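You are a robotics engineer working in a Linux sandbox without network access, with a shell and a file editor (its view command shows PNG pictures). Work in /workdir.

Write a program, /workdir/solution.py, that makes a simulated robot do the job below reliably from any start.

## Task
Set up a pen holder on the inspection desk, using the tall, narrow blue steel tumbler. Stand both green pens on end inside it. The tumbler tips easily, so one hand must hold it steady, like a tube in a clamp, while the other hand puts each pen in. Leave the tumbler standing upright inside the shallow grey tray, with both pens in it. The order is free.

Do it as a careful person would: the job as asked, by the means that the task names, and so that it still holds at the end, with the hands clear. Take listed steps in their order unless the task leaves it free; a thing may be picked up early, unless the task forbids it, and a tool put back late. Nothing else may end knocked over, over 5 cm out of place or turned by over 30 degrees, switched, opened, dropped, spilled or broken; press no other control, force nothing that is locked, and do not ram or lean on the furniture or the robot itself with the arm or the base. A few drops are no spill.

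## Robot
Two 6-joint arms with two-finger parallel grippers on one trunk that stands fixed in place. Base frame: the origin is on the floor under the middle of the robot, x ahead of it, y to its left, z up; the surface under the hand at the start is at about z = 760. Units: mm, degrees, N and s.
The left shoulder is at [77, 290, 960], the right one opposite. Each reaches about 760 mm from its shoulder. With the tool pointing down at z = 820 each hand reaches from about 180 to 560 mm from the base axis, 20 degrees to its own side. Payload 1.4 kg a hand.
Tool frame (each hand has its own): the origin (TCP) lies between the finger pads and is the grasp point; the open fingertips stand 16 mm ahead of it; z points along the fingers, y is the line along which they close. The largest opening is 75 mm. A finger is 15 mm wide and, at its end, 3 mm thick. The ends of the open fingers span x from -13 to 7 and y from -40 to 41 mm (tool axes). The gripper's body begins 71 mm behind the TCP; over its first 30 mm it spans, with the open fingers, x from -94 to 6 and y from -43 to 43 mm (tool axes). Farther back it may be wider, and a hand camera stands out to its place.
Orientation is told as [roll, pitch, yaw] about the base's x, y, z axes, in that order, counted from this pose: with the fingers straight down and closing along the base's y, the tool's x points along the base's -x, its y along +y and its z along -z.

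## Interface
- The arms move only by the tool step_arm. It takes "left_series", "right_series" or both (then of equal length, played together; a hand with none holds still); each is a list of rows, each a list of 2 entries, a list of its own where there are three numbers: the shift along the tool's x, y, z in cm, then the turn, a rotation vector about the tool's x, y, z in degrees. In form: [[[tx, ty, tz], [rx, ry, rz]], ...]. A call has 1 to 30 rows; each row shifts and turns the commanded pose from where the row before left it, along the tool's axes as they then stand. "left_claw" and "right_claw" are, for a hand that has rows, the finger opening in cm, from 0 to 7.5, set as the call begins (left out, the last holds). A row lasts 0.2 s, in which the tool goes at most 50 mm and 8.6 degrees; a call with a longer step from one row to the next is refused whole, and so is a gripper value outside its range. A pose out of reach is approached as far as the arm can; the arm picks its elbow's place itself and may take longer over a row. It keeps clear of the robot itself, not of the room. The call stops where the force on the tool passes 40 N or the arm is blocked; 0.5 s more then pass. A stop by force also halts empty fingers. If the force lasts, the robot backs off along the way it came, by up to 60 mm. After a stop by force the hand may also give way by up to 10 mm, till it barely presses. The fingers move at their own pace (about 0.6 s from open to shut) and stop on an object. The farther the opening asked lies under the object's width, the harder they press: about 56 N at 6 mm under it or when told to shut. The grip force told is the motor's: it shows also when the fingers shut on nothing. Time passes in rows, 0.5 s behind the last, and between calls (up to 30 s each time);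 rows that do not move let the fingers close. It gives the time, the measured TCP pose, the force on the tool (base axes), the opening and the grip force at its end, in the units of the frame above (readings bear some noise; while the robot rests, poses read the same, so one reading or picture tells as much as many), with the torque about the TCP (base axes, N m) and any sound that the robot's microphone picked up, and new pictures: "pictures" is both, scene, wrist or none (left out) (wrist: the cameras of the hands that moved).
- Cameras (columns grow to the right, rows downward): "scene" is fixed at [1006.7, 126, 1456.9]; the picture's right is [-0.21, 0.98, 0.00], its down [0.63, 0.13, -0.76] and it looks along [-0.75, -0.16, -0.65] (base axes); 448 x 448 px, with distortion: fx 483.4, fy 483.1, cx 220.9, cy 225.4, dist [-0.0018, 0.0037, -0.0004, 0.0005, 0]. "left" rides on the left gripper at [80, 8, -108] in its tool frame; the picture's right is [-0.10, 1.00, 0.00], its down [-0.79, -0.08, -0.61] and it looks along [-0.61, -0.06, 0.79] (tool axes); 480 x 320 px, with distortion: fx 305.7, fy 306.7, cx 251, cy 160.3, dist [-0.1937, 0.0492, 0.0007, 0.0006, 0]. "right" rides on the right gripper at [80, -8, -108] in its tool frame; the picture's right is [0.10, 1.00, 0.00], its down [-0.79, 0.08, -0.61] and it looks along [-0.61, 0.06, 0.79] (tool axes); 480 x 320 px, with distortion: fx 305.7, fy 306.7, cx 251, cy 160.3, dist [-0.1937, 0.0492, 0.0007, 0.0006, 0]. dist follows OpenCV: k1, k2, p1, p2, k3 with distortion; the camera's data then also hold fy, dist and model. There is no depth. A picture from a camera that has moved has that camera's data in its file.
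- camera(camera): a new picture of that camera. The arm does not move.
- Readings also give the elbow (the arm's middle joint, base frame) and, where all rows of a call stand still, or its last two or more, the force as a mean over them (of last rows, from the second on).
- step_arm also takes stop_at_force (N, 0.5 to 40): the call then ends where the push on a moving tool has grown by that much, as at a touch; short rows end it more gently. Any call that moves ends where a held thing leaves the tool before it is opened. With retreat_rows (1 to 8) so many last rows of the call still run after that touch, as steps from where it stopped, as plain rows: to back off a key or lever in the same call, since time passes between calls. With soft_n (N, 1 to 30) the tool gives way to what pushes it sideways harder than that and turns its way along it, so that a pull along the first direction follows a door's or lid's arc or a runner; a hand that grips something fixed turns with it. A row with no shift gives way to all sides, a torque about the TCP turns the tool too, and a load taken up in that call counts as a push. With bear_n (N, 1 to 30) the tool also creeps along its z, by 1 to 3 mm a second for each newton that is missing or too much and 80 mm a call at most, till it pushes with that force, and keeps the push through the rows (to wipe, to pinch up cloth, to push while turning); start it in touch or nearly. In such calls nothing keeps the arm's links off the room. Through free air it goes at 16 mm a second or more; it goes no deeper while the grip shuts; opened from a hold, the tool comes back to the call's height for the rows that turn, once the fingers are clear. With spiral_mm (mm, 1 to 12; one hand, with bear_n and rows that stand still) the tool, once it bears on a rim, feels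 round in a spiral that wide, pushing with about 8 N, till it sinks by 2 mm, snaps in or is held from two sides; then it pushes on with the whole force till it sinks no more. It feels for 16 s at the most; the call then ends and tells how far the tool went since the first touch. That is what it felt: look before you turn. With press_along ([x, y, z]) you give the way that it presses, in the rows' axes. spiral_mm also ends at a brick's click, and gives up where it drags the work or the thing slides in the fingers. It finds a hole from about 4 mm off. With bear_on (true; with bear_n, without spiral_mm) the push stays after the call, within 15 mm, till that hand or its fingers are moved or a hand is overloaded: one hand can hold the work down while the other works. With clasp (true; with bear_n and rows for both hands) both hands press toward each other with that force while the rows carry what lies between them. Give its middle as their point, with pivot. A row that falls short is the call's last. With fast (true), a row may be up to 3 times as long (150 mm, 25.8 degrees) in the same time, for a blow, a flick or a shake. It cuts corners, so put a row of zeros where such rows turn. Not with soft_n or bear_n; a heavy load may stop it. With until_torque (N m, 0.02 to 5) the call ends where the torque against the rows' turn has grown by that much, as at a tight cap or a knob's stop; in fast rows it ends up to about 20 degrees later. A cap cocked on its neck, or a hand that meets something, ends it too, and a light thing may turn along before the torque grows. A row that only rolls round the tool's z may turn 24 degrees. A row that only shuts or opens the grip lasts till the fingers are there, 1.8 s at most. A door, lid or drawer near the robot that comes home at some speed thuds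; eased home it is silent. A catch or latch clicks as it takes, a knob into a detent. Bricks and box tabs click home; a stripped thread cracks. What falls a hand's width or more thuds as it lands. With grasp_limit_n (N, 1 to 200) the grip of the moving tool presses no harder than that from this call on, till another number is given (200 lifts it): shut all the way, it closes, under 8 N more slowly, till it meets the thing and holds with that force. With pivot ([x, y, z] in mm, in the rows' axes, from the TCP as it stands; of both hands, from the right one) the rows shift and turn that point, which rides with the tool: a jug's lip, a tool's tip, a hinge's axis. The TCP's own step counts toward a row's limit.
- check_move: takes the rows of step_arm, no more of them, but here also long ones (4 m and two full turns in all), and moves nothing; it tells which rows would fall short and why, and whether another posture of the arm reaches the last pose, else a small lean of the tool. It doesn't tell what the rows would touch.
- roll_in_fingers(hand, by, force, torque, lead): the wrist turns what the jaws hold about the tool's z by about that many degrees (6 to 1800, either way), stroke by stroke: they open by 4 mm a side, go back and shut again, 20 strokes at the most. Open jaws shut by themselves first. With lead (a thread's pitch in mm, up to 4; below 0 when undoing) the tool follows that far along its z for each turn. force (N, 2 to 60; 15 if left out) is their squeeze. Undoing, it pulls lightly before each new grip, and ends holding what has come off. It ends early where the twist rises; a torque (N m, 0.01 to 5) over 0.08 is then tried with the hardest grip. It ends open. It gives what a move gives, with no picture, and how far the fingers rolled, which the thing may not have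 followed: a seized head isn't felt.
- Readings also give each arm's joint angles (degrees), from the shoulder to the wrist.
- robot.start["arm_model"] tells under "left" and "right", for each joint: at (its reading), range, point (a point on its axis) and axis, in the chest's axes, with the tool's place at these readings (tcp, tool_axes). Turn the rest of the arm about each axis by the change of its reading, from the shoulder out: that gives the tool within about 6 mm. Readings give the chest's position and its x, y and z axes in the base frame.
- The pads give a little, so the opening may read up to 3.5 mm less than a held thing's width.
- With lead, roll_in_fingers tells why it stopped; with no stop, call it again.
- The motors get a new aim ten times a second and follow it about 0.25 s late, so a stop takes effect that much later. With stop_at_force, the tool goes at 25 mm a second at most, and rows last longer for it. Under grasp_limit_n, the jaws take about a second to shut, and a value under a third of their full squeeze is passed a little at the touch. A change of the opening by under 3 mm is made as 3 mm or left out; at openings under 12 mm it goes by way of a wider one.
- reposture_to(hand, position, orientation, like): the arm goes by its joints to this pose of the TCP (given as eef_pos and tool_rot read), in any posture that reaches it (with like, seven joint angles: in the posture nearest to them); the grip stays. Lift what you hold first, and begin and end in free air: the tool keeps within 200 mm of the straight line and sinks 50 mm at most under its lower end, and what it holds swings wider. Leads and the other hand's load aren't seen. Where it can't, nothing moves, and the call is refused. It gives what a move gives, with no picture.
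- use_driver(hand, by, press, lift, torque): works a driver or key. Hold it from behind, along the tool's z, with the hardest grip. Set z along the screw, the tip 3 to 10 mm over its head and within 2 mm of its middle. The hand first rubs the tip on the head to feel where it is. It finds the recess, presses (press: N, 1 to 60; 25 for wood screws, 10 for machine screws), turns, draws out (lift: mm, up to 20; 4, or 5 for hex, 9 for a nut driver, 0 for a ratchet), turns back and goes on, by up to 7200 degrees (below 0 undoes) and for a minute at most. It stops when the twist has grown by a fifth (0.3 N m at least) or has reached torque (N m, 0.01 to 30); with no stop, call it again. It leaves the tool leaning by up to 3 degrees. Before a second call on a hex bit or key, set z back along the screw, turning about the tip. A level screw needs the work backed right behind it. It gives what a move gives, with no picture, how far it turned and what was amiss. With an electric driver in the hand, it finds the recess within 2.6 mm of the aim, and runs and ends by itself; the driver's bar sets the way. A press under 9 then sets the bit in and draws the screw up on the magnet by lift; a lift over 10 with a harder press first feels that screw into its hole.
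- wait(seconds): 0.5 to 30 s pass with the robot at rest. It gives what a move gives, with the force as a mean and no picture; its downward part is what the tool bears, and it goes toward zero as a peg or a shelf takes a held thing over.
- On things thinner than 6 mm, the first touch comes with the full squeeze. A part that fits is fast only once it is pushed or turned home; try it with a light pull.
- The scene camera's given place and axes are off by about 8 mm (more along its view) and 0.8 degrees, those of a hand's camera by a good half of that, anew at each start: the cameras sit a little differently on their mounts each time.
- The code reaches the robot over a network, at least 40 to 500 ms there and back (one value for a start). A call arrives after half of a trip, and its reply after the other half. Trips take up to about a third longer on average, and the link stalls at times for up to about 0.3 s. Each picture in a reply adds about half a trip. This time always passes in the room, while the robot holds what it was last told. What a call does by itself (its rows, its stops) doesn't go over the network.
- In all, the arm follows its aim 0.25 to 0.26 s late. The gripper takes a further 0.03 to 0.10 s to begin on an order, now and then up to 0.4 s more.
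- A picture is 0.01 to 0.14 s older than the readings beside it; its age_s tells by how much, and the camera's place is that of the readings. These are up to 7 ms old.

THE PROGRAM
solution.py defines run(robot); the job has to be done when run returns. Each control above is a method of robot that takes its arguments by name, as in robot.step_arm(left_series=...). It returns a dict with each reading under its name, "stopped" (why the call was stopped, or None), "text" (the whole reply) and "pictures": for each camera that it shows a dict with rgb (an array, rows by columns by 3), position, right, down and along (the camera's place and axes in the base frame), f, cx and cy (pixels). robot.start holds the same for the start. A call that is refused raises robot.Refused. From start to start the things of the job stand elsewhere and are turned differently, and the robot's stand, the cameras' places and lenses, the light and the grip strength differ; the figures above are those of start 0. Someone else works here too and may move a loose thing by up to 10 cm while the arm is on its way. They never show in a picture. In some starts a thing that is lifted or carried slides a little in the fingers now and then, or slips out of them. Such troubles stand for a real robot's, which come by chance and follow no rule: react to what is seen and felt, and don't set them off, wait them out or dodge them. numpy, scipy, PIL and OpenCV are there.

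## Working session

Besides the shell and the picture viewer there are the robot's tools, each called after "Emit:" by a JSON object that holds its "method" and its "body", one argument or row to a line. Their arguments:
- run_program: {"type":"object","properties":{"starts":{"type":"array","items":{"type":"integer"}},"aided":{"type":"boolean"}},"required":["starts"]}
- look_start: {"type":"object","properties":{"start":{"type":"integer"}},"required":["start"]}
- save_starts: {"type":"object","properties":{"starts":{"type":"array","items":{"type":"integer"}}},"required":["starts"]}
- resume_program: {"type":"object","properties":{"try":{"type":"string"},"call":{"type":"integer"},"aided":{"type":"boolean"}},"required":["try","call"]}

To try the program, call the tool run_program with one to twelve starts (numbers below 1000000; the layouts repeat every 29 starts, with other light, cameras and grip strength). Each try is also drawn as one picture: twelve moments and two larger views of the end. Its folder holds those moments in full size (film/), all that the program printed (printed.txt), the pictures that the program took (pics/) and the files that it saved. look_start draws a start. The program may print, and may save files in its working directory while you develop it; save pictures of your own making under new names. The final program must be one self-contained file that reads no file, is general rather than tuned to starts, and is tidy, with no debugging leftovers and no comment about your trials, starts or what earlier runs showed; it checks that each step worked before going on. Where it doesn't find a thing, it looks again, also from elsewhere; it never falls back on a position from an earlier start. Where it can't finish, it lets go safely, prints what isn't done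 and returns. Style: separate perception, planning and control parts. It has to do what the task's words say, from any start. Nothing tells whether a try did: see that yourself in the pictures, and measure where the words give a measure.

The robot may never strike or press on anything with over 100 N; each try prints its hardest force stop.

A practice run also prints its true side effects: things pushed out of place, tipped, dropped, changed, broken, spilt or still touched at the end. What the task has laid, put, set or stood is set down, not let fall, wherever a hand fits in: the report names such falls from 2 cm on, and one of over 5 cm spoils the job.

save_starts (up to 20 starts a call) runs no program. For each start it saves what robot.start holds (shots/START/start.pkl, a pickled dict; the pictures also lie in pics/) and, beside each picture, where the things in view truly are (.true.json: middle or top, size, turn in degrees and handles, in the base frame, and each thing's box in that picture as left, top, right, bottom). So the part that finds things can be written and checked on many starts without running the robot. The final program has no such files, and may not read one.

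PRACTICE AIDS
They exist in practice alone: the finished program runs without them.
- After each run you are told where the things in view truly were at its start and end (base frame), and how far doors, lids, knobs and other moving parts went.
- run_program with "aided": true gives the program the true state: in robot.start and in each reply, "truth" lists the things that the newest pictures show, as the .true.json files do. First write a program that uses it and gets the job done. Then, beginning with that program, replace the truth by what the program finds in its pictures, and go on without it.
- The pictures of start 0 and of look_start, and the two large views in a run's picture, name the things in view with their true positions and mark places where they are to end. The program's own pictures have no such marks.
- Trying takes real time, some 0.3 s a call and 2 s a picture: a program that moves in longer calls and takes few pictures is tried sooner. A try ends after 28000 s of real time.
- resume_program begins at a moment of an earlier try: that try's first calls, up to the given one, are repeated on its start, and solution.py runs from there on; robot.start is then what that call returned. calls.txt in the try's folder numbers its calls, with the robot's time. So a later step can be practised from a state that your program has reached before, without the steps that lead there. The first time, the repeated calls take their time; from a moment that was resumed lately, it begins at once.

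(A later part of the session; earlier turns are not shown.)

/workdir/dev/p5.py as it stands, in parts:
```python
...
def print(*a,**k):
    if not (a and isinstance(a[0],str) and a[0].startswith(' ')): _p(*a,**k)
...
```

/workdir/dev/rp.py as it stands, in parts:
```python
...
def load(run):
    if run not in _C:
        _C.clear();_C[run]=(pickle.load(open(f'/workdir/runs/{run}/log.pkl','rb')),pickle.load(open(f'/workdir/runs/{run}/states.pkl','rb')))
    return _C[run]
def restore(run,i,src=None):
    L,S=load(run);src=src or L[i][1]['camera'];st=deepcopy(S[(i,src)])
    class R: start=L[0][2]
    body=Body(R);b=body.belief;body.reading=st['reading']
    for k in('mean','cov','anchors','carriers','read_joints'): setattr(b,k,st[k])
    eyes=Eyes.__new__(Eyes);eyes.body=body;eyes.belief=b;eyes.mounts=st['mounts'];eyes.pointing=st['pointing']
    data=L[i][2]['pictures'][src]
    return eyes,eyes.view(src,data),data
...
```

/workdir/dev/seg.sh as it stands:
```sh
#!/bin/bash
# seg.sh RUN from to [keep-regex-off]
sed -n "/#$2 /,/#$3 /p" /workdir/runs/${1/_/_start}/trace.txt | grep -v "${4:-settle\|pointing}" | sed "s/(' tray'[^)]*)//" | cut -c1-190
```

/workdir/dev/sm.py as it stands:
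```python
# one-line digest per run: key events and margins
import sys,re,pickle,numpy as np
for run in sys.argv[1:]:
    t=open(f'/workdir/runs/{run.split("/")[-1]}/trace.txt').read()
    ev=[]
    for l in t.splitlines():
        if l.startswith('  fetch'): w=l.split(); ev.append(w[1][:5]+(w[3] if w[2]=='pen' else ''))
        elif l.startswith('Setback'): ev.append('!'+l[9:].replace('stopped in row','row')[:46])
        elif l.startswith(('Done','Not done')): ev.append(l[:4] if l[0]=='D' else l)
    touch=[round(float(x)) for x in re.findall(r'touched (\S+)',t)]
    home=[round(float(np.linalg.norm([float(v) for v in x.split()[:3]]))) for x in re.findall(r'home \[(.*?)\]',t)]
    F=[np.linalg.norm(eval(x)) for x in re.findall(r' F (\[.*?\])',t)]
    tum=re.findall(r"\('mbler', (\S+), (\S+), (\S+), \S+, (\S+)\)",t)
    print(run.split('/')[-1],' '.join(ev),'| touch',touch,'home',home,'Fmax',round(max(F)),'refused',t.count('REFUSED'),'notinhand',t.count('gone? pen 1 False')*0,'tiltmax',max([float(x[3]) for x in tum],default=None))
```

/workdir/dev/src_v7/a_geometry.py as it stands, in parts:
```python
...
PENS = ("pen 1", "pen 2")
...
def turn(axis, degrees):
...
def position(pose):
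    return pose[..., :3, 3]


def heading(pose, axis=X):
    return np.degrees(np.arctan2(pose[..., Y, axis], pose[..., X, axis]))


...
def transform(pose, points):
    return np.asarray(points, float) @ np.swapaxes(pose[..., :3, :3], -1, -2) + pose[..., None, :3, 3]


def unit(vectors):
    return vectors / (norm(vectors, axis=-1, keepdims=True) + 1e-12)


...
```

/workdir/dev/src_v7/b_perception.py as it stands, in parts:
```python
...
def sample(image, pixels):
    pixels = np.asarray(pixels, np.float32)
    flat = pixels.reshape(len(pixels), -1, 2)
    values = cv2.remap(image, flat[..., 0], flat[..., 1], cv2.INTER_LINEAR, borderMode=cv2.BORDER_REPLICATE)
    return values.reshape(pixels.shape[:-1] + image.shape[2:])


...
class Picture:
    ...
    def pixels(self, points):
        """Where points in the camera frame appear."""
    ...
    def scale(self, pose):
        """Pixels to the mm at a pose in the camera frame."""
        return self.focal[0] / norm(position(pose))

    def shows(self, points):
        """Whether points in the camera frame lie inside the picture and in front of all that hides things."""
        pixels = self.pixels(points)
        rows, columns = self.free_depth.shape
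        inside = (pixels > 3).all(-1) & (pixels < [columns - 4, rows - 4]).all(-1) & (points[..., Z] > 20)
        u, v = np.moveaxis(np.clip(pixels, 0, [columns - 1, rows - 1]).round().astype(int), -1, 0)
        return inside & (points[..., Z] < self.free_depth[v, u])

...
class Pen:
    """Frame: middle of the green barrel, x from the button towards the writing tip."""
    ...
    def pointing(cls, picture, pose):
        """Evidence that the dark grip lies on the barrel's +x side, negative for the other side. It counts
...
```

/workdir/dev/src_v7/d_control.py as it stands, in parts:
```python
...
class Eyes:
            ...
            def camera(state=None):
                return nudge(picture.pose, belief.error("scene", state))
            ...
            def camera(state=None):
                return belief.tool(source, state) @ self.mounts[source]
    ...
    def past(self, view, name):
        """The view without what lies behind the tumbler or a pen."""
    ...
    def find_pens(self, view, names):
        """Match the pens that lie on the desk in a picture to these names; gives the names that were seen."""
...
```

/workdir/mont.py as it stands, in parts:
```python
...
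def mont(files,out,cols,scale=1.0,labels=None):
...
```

```bash
cd /workdir; export OMP_NUM_THREADS=1 OPENBLAS_NUM_THREADS=1; python3 dev/sm.py runs/021_* | cut -c1-260; dev/seg.sh 021_113 84 147 'settle\|fuse t\|tray' | sed "s/('mbler'[^)]*)//" | cut -c1-150
```

```text
021_start109 relay1 !the pen has been moved. relay1 pick1 relay2 pick2 Done | touch [-3, 0, -1, -1, 0, 2, -5] home [0, 1] Fmax 8 refused 1 notinhand 0 tiltmax 1.0
021_start110 relay1 !the pen is not where it was. relay1 pick1 relay2 pick2 Done | touch [0, 0, 1, 1, 3, -1, -1] home [2, 1] Fmax 11 refused 0 notinhand 0 tiltmax 1.0
021_start111 relay1 pick1 relay2 pick2 Done | touch [-8, -8, -4, -1, 0, -1, 2] home [1, 1] Fmax 9 refused 0 notinhand 0 tiltmax 2.0
021_start113 relay2 pick2 relay1 !the fingers missed the pen. relay1 !the pen has been moved. relay1 !the fingers missed the pen. relay1 !the pen has been moved. relay1 !the pen has been moved. relay1 !the pen has been moved. relay1 !the pen has been moved. re
021_start114 relay2 pick2 relay1 pick1 Done | touch [6, 4, 4, 2, 2, 4, 4] home [1, 1] Fmax 8 refused 0 notinhand 0 tiltmax 1.0
021_start115 relay2 !the pen has been moved. relay2 pick2 relay1 pick1 Done | touch [-4, -4, -5, -2, -2, -2, -2] home [1, 1] Fmax 11 refused 4 notinhand 0 tiltmax 2.0
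021_start116 relay1 pick1 relay2 pick2 Done | touch [-2, 0, 3, -3, -2, -4, -2] home [2, 1] Fmax 9 refused 0 notinhand 0 tiltmax 2.0
021_start117 pick2 relay1 pick1 Done | touch [0, -1, -1, 1, -2] home [0, 2] Fmax 8 refused 3 notinhand 0 tiltmax 2.0
021_start118 move relay1 pick1 relay2 pick2 Done | touch [-2, -2, -3, -3, -3, -3, -2, 0] home [1, 2] Fmax 10 refused 0 notinhand 0 tiltmax 1.0
021_start119 relay2 pick2 relay1 pick1 Done | touch [-1, 0, 1, -2, 1, -1, -2, 0] home [1, 1] Fmax 10 refused 1 notinhand 0 tiltmax 3.0
    #84 r n4  t 134.8 [465.4, -35.9, 954.2] F [0.3, -1.8, 1.3] w 9.0 41.1 
    #85 r n3  t 136.2 [464.1, -37.3, 947.8] F [0.6, 0.1, 1.9] w 9.0 41.7 
    #86 r n3  t 137.5 [464.0, -36.7, 947.1] F [-2.4, -1.2, 0.3] w 9.0 41.5 
    #87 r n5  t 139.3 [467.1, -36.0, 933.5] F [0.8, 0.3, 2.0] w 9.0 40.9 
    #88 r n3  t 140.7 [466.3, -35.2, 929.8] F [1.6, -0.1, 1.7] w 9.0 41.4 
      home [-1.4 -1.4 -0.3 -0.6  0.5 -0.2]
    #89 r n4 {'right_claw': 1.8} t 142.4 [465.0, -33.6, 930.7] F [1.1, 0.37, 2.43] w 18.0 0.0 
    #90 r n11  t 145.5 [464.8, -55.7, 1072.9] F [-1.1, 0.6, -2.3] w 18.0 0.1 
      fuse pen 1 share 1.00/36 surprise 5 
      pointing pen 1 0.45 0.44
  fetch relay pen 1 -32.29644753066659 {'pen 1': (array([326.7, -56.1, 765.6]), 105)}
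    #93 r n15 {'right_claw': 3.6} t 151.2 [323.0, -45.5, 838.4] F [-1.3, -0.9, 0.3] w 36.0 0.0 
    #94 r n3  t 152.6 [325.7, -37.0, 831.2] F [-3.0, -2.0, -0.2] w 36.0 0.0 
      fuse pen 1 share 1.00/20 surprise 3 
      pointing pen 1 0.44 0.44
      offset 55.0 [-1.5 -1.1  0.2 -0.2  0.3 -1.5]
    #96 r n5  t 154.8 [328.7, -34.0, 798.9] F [0.6, 0.5, 1.8] w 36.0 0.1 
    #97 r n3  t 156.2 [324.9, -35.7, 795.7] F [0.4, 1.2, 0.7] w 36.0 0.0 
      fuse pen 1 share 0.89/32 surprise 3 
      pointing pen 1 0.44 0.41
      offset 20 [ 1.5 -0.1 -0.2 -0.2  0.1  0.6]
    #99 r n3  t 158.0 [324.1, -36.7, 786.3] F [-0.5, 0.7, 1.3] w 36.0 0.1 
    #100 r n7 {'bear_n': 3} t 160.2 [323.3, -36.5, 774.2] F [-0.56, -0.79, 4.71] w 36.0 0.3 
    #101 r n7 {'bear_n': 3} t 162.3 [322.9, -36.1, 774.1] F [-1.11, -2.22, 7.34] w 36.0 0.2 
      touched -2.9631499616289148
      fuse pen 1 share 0.94/34 surprise 8 
      pointing pen 1 0.41 0.4
      offset 0 [ 4.1  1.7 -6.1  1.   0.5  0.5]
    #103 r n7 {'bear_n': 2, 'grasp_limit_n': 22, 'right_claw': 0.0} t 169.8 [319.6, -36.9, 773.3] F [-1.68, -2.52, 5.42] w 15.0 17.6 
Setback: the fingers missed the pen.
    #104 r n2  t 170.9 [319.0, -36.7, 773.6] F [-2.04, -2.68, 6.07] w 13.5 17.0 
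    #105 r n4 {'right_claw': 1.8} t 173.6 [317.2, -37.4, 773.8] F [0.03, -0.24, 0.2] w 18.0 0.1 
    #106 r n13  t 176.9 [318.1, -36.4, 919.7] F [-0.4, -0.2, -2.3] w 18.0 0.0 
      fuse pen 1 share 0.92/33 surprise 10 
      pointing pen 1 0.4 0.38
      fuse pen 1 share 0.94/34 surprise 2 
      pointing pen 1 0.38 0.36
  fetch relay pen 1 -31.043215101687736 {'pen 1': (array([320.9, -57.1, 765.6]), 106)}
    #109 r n5 {'right_claw': 3.6} t 180.4 [327.6, -36.7, 847.8] F [0.4, 1.1, 2.1] w 36.0 0.0 
    #110 r n3  t 181.8 [324.9, -40.0, 834.9] F [-0.1, 1.9, 1.6] w 36.0 0.1 
      fuse pen 1 share 0.94/17 surprise 3 
      pointing pen 1 0.36 0.33
      offset 55.0 [ 1.  -4.4  0.6 -0.7 -0.5  0.5]
    #112 r n5  t 184.0 [322.7, -43.3, 799.6] F [0.2, -0.3, 2.1] w 36.0 0.0 
      fuse pen 1 share 0.92/33 surprise 2 
      pointing pen 1 0.33 0.31
      offset 20 [-1.  -2.4  1.3 -0.1 -0.1  0. ]
    #114 r n3  t 185.8 [320.6, -43.4, 788.3] F [-0.2, 0.2, 1.4] w 36.0 0.1 
    #115 r n7 {'bear_n': 3} t 188.0 [319.9, -43.3, 774.2] F [0.24, -1.14, 4.65] w 36.0 0.0 
    #116 r n7 {'bear_n': 3} t 190.1 [319.9, -43.3, 774.2] F [-0.49, -2.17, 6.78] w 36.0 0.4 
      touched -5.216331766594749
      fuse pen 1 share 0.92/33 surprise 5 
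      pointing pen 1 0.31 -0.02
      offset 0 [-41.3  -0.9  -6.9  -0.5   1.1 179.7]
Setback: the pen has been moved.
    #118 r n2  t 191.8 [319.9, -43.3, 774.2] F [-1.07, -2.27, 7.04] w 36.0 0.3 
    #119 r n6  t 193.8 [314.7, -47.6, 819.0] F [0.4, -0.2, -1.6] w 36.0 0.0 
      fuse pen 1 share 0.84/16 surprise 3 
      pointing pen 1 0.02 0.04
      fuse pen 1 share 0.83/15 surprise 2 
      pointing pen 1 0.04 0.07
  fetch relay pen 1 -33.77129662071022 {'pen 1': (array([321.1, -55.5, 765.6]), -74)}
    #122 r n30 {'right_claw': 3.6} t 202.1 [334.1, -107.8, 846.0] F [-0.5, 0.6, 1.7] w 36.0 0.0 
    #123 r n3 {'right_claw': 3.6} t 203.4 [341.8, -110.8, 840.3] F [0.5, 0.6, 0.3] w 36.0 0.0 
    #124 r n3  t 204.8 [340.7, -113.9, 836.2] F [-0.4, 0.2, 0.9] w 36.0 0.2 
      fuse pen 1 share 1.00/22 surprise 2 
      pointing pen 1 0.07 0.05
      offset 55.0 [ 2.9  5.1  3.2  0.7 -0.1 -0.9]
    #126 r n5  t 207.1 [337.2, -113.8, 799.3] F [0.1, 0.0, 1.6] w 36.0 0.1 
    #127 r n3  t 208.4 [333.7, -114.4, 795.9] F [-1.2, -1.0, 1.0] w 36.0 0.1 
    #128 r n3  t 209.8 [333.4, -114.3, 796.0] F [-1.3, -1.2, 0.4] w 36.0 0.0 
      fuse pen 1 share 1.00/24 surprise 17 
      pointing pen 1 0.05 0.03
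      offset 20 [ 4.5  0.6  0.3 -1.   0.6 -0.6]
    #130 r n3  t 211.7 [333.4, -108.1, 788.8] F [1.6, -0.6, 0.9] w 36.0 0.0 
    #131 r n3  t 213.0 [332.1, -109.8, 785.2] F [0.7, -0.6, 3.4] w 36.0 0.0 
    #132 r n7 {'bear_n': 3} t 215.1 [331.8, -109.9, 774.7] F [-0.25, -0.74, 4.81] w 36.0 0.1 
    #133 r n7 {'bear_n': 3} t 217.3 [331.8, -109.9, 774.6] F [-0.67, -1.26, 6.94] w 36.0 0.5 
      touched -1.6442935521088202
      fuse pen 1 share 1.00/24 surprise 11 
      pointing pen 1 0.03 0.0
      offset 0 [ 0.9 -0.7  0.2  0.5  0.7  0.1]
    #135 r n7 {'bear_n': 2, 'grasp_limit_n': 22, 'right_claw': 0.0} t 222.6 [328.5, -109.8, 774.0] F [-1.53, -1.91, 5.76] w 3.5 25.6 
Setback: the fingers missed the pen.
    #136 r n2  t 223.7 [328.5, -109.8, 774.0] F [-1.39, -2.0, 5.64] w 3.5 25.6 
    #137 r n4 {'right_claw': 1.8} t 225.9 [330.7, -109.1, 774.8] F [1.08, -0.19, 0.02] w 18.2 0.1 
    #138 r n6  t 227.9 [325.8, -110.5, 820.7] F [0.6, -0.4, -2.7] w 18.2 0.1 
      fuse pen 1 share 0.86/31 surprise 15 
      pointing pen 1 0.0 -0.01
      fuse pen 1 share 0.86/31 surprise 10 
      pointing pen 1 0.01 0.03
  fetch relay pen 1 -30.6056817289575 {'pen 1': (array([316. , -57.8, 765.6]), 105)}
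    #141 r n30 {'right_claw': 3.6} t 236.3 [300.0, -42.9, 830.2] F [6.4, 2.0, -2.2] w 36.2 0.0 
    #142 r n4 {'right_claw': 3.6} t 237.8 [314.0, -36.7, 831.8] F [3.9, 1.4, -0.2] w 36.2 0.1 
      fuse pen 1 share 0.95/18 surprise 3 
      pointing pen 1 0.03 0.0
      offset 55.0 [-0.4 -0.2  0.3  0.3  0.   2.1]
    #144 r n5  t 240.1 [316.4, -34.0, 802.3] F [0.7, -0.8, 2.4] w 36.2 0.0 
    #145 r n3  t 241.5 [313.5, -36.7, 796.2] F [0.0, 0.2, 1.3] w 36.2 0.0 
      fuse pen 1 share 0.91/31 surprise 2 
      pointing pen 1 0.0 -0.02
      offset 20 [ -41.3   -1.6    0.1    0.4    0.2 -179.1]
Setback: the pen has been moved.
    #147 r n2  t 243.2 [313.4, -36.7, 796.2] F [-0.95, -0.74, 1.57] w 36.2 0.1 
```

```bash
cd /workdir; export OMP_NUM_THREADS=1 OPENBLAS_NUM_THREADS=1; grep "camera" runs/021_start113/trace.txt | sed -n '22,48p' | sed "s/(' tray'[^)]*)//; s/('mbler'[^)]*)//" | cut -c1-100; python3 dev/rp.py 021_start113 3 1 92 98 102 107 117 120 129 134 146 pen
```

```text
    #72 camera scene  ('pen', 462, -36, 1034, 82, 98) ('pen', 325, -33, 765, 104, 0) 
    #74 camera right  ('pen', 463, -35, 992, 80, 98) ('pen', 325, -33, 765, 104, 0) 
    #75 camera scene  ('pen', 463, -35, 992, 80, 98) ('pen', 325, -33, 765, 104, 0) 
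    #79 camera right  ('pen', 463, -36, 919, 119, 92) ('pen', 325, -33, 765, 104, 0) 
    #83 camera right  ('pen', 459, -31, 903, -120, 89) ('pen', 325, -33, 765, 104, 0) 
    #91 camera right  ('pen', 459, -20, 838, -65, 81) ('pen', 325, -33, 765, 104, 0) 
    #92 camera scene  ('pen', 459, -20, 838, -65, 81) ('pen', 325, -33, 765, 104, 0) 
    #95 camera right  ('pen', 459, -20, 838, -65, 81) ('pen', 325, -33, 765, 104, 0) 
    #98 camera right  ('pen', 459, -20, 838, -65, 81) ('pen', 325, -33, 765, 104, 0) 
    #102 camera right  ('pen', 459, -20, 838, -65, 81) ('pen', 325, -33, 765, 104, 0) 
    #107 camera scene  ('pen', 459, -20, 838, -65, 81) ('pen', 318, -35, 766, 104, 54) 
    #108 camera scene  ('pen', 459, -20, 838, -65, 81) ('pen', 318, -35, 766, 104, 54) 
    #111 camera right  ('pen', 459, -20, 838, -65, 81) ('pen', 318, -35, 766, 104, 54) 
    #113 camera right  ('pen', 459, -20, 838, -65, 81) ('pen', 318, -35, 766, 104, 54) 
    #117 camera right  ('pen', 459, -21, 838, -65, 81) ('pen', 318, -35, 766, 104, 54) 
    #120 camera scene  ('pen', 459, -21, 838, -65, 81) ('pen', 318, -35, 766, 104, 54) 
    #121 camera scene  ('pen', 459, -21, 838, -65, 81) ('pen', 318, -35, 766, 104, 54) 
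    #125 camera right  ('pen', 459, -21, 838, -64, 81) ('pen', 318, -35, 766, 104, 54) 
    #129 camera right  ('pen', 459, -21, 838, -64, 81) ('pen', 318, -35, 766, 104, 54) 
    #134 camera right  ('pen', 459, -21, 838, -64, 81) ('pen', 318, -35, 766, 104, 54) 
    #139 camera scene  ('pen', 459, -21, 838, -64, 81) ('pen', 314, -34, 766, 102, 54) 
    #140 camera scene  ('pen', 459, -21, 838, -64, 81) ('pen', 314, -34, 766, 102, 54) 
    #143 camera right  ('pen', 459, -21, 838, -64, 81) ('pen', 314, -34, 766, 102, 54) 
    #146 camera right  ('pen', 459, -21, 838, -64, 81) ('pen', 314, -34, 766, 102, 54) 
    #149 camera scene  ('pen', 459, -21, 838, -64, 81) ('pen', 314, -34, 766, 102, 54) 
    #150 camera scene  ('pen', 459, -21, 838, -64, 81) ('pen', 314, -34, 766, 102, 54) 
    #154 camera right  ('pen', 459, -21, 838, -64, 81) ('pen', 314, -34, 766, 102, 54) 
92 pen 1 share 1.00/36 merit 0.30 [ 0.3  2.1  3.1 -0.2 -0.   0.7]
98 pen 1 share 0.89/32 merit 0.14 [  5.5 -14.9  12.7  -1.2  -0.1  -0.6]
102 pen 1 share 0.94/34 merit 0.12 [  7.2 -24.3  13.7  -2.    1.    0.2]
107 pen 1 share 0.92/33 merit 0.22 [-7.4  1.3  2.7 -1.  -0.5  1.1]
117 pen 1 share 0.92/33 merit 0.17 [ 1.4 -7.7  5.3  1.6 -0.8  0.2]
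120 pen 1 share 0.83/15 merit 0.13 [ 0.9  1.4 -2.5  0.3 -0.1  0.6]
129 pen 1 share 1.00/20 merit 0.30 [-2.1  4.6  1.8  0.1  0.1  0.4]
134 pen 1 share 1.00/24 merit 0.27 [  3.6  -3.6 -25.   -0.2  -0.3  -0.2]
146 pen 1 share 0.91/31 merit 0.21 [ 0.9 -6.1  3.  -0.4 -0.4 -1.2]
```

View /workdir/pics/m1.png

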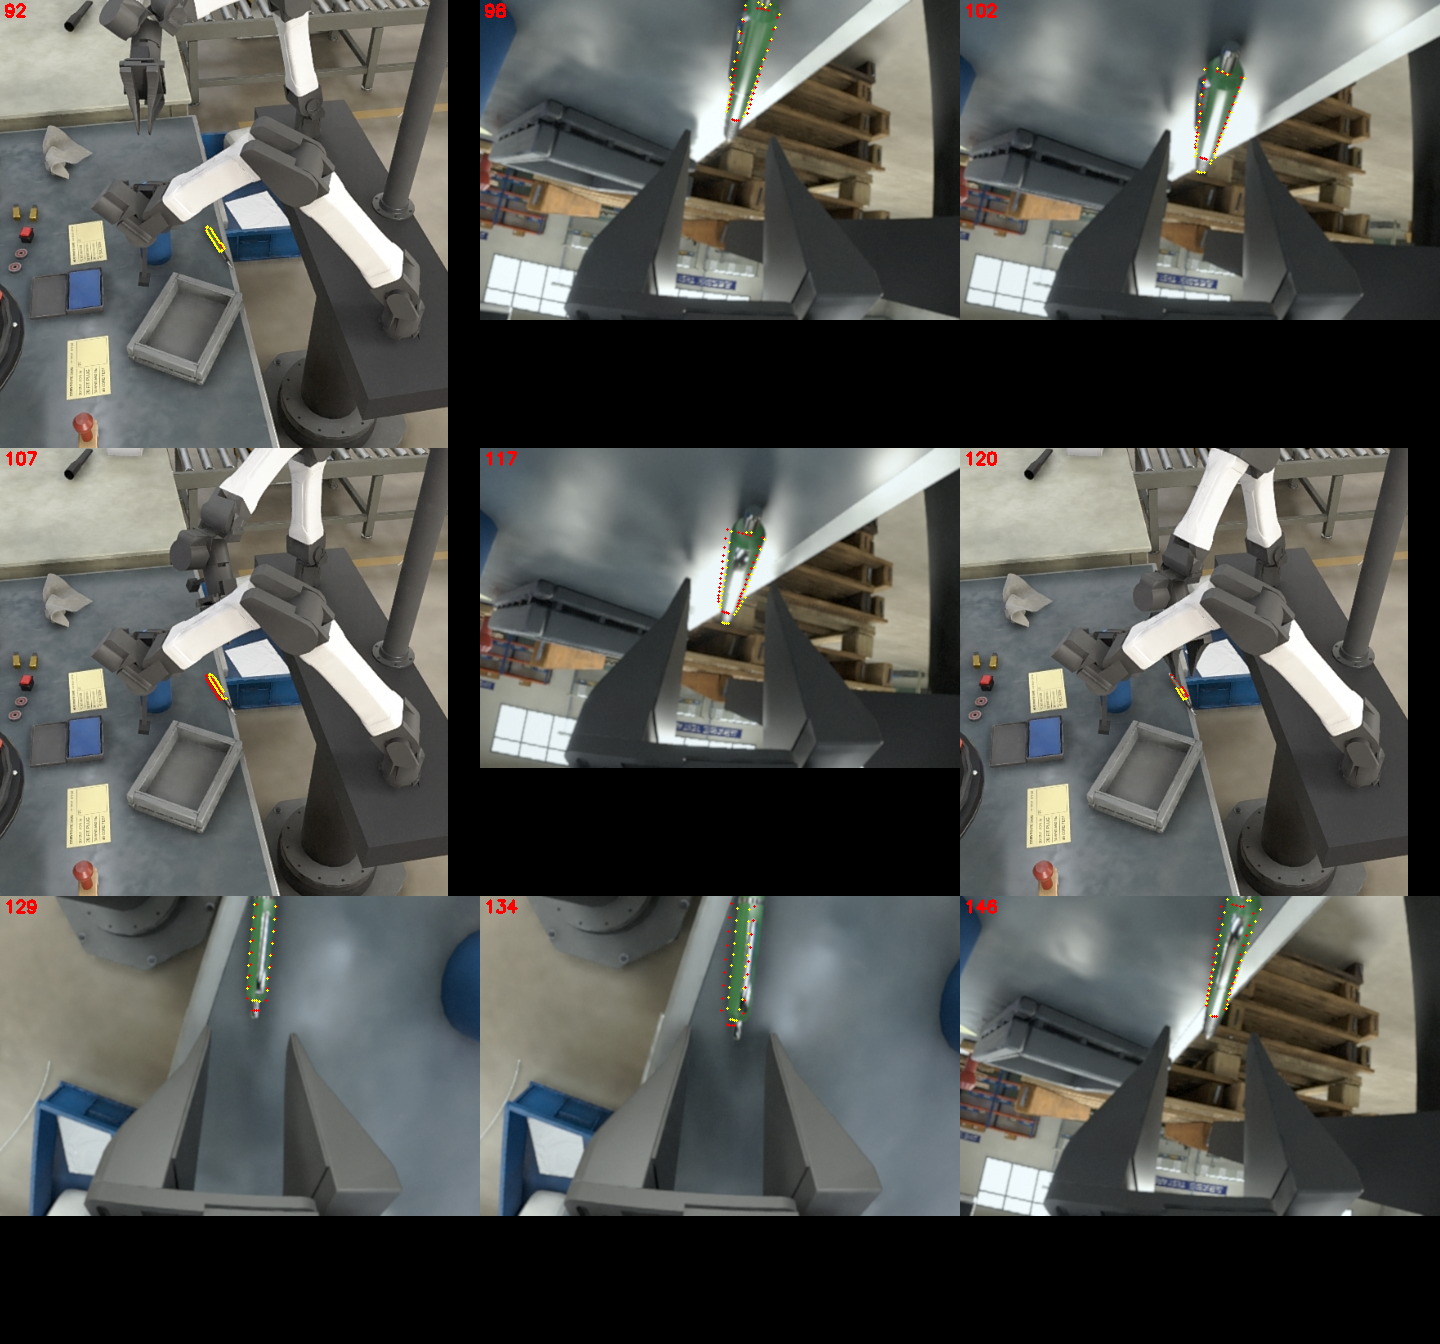

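```bash
cd /workdir; export OMP_NUM_THREADS=1 OPENBLAS_NUM_THREADS=1; cat > dev/po1.py <<'E'
# pointing cue: samples along the pen for every view in which a lying pen was matched
import sys,builtins,os,re
part=int(sys.argv[1]);sys.argv=['x']
exec(open('/workdir/dev/rp.py').read().split("if __name__")[0])
pr=builtins.print;builtins.print=lambda *a,**k:None
out=[]
for run in [os.path.basename(p) for g in ['01[4-9]*','02*'] for p in sorted(glob.glob('/workdir/runs/'+g))][part::2]:
    try: L,S=load(run)
    except Exception: continue
    txt=open(f'/workdir/runs/{run}/trace.txt').read()
    ids=[(0,s) for s in('scene','left','right')]+[(int(m[1]),m[2]) for m in re.finditer(r'#(\d+) camera (\w+).*\n((?:      .*\n)*)',txt) if 'pointing' in m[3]]
    for i,s in ids:
        try: eyes,v,data=restore(run,i,s)
        except Exception: continue
        b=eyes.belief;v=eyes.past(v,'tumbler');names=[n for n in PENS if n not in b.carriers]
        for n in PENS: eyes.pointing.setdefault(n,0)
        for n in eyes.find_pens(v,names):
            P=b.pose(n);tr=[t for t in L[i][2].get('truth',[]) if t['name']=='pen' and t['centre'][2]<775]
            if not tr: continue
            t=min(tr,key=lambda t:norm(np.array(t['centre'])-position(P)))
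            if norm(np.array(t['centre'])-position(P))>75 or abs((t['yaw']-heading(P)+90)%180-90)>15: continue
            if abs((t['yaw']-heading(P)+180)%360-180)>90: P=P@turn(Z,180)
            pose=inv(v.camera())@P;pic=v.picture
            eye=position(inv(pose));across=unit(np.cross([1,0,0],eye))
            pts=transform(pose,np.outer(np.arange(-100,100.1,1),[1,0,0])[:,None]+np.outer(np.arange(-16,16.1,0.5),across))
            px=pic.pixels(pts)
            out.append(dict(run=run,i=i,src=s,name=n,ev=Pen.pointing(pic,pose),eye=eye,scale=pic.scale(pose),col=sample(pic.colour,px).astype(np.float16),bright=sample(pic.bright,px).astype(np.float16),seen=pic.shows(pts),centre=t['centre'],yaw=t['yaw']))
pickle.dump(out,open(f'/tmp/po{part}.pkl','wb'));pr(len(out))
E
time (python3 dev/po1.py 0 & python3 dev/po1.py 1; wait); cat > dev/po2.py <<'E'
import pickle,numpy as np,cv2,sys
sys.path.append('/workdir');from mont import mont
np.set_printoptions(precision=2,suppress=True,linewidth=200)
D=pickle.load(open('/tmp/po0.pkl','rb'))+pickle.load(open('/tmp/po1.pkl','rb'))
for d in D: d['up']=d['eye'][2]/np.linalg.norm(d['eye'])
if __name__=='__main__':
  for src in('scene','left','right'):
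    for lo,hi in((0,.35),(.35,.5),(.5,.7),(.7,1.01)):
        e=np.array([d['ev'] for d in D if d['src']==src and lo<=d['up']<hi])
        if len(e): print(src,lo,hi,len(e),'neg',(e<0).sum(),np.percentile(e,[0,2,10,50,90]))
  W=sorted(D,key=lambda d:d['ev']);seen=set();ims=[];ids=[]
  for d in W:
    k=(d['run'][9:],d['src'],d['ev']<-.1)
    if k in seen or len(ims)>=20: continue
    seen.add(k);im=np.clip((d['col'].astype(float)**2-8)*np.where(d['seen'],1,.4)[...,None],0,255)
    ims.append(cv2.resize((255*(im/255)**.7).astype(np.uint8).transpose(1,0,2)[...,::-1],(402,90)));ids.append(f"{d['run'][:3]}_{d['run'][9:]}:{d['i']}{d['src'][0]} {d['ev']:.2f} up{d['up']:.2f}")
  mont(ims,'/workdir/pics/m1.png',3,1.0,ids)
E
python3 dev/po2.py
```

```text
823
1029
scene 0.35 0.5 1 neg 0 [0.09 0.09 0.09 0.09 0.09]
scene 0.5 0.7 157 neg 26 [-0.03 -0.02 -0.01  0.09  0.15]
scene 0.7 1.01 637 neg 13 [-0.02 -0.    0.02  0.13  0.19]
left 0 0.35 1 neg 0 [0.12 0.12 0.12 0.12 0.12]
left 0.35 0.5 26 neg 0 [0.02 0.02 0.02 0.12 0.15]
left 0.5 0.7 84 neg 1 [-0.    0.    0.02  0.05  0.19]
left 0.7 1.01 37 neg 0 [0.02 0.02 0.02 0.19 0.22]
right 0 0.35 4 neg 1 [-0.33 -0.31 -0.22  0.03  0.35]
right 0.35 0.5 25 neg 3 [-0.01 -0.01 -0.    0.03  0.1 ]
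right 0.5 0.7 68 neg 10 [-0.03 -0.03 -0.02  0.04  0.48]
right 0.7 1.01 812 neg 59 [-0.03 -0.02  0.01  0.03  0.36]
real	1m49.533s
user	3m15.572s
sys	0m5.164s
```

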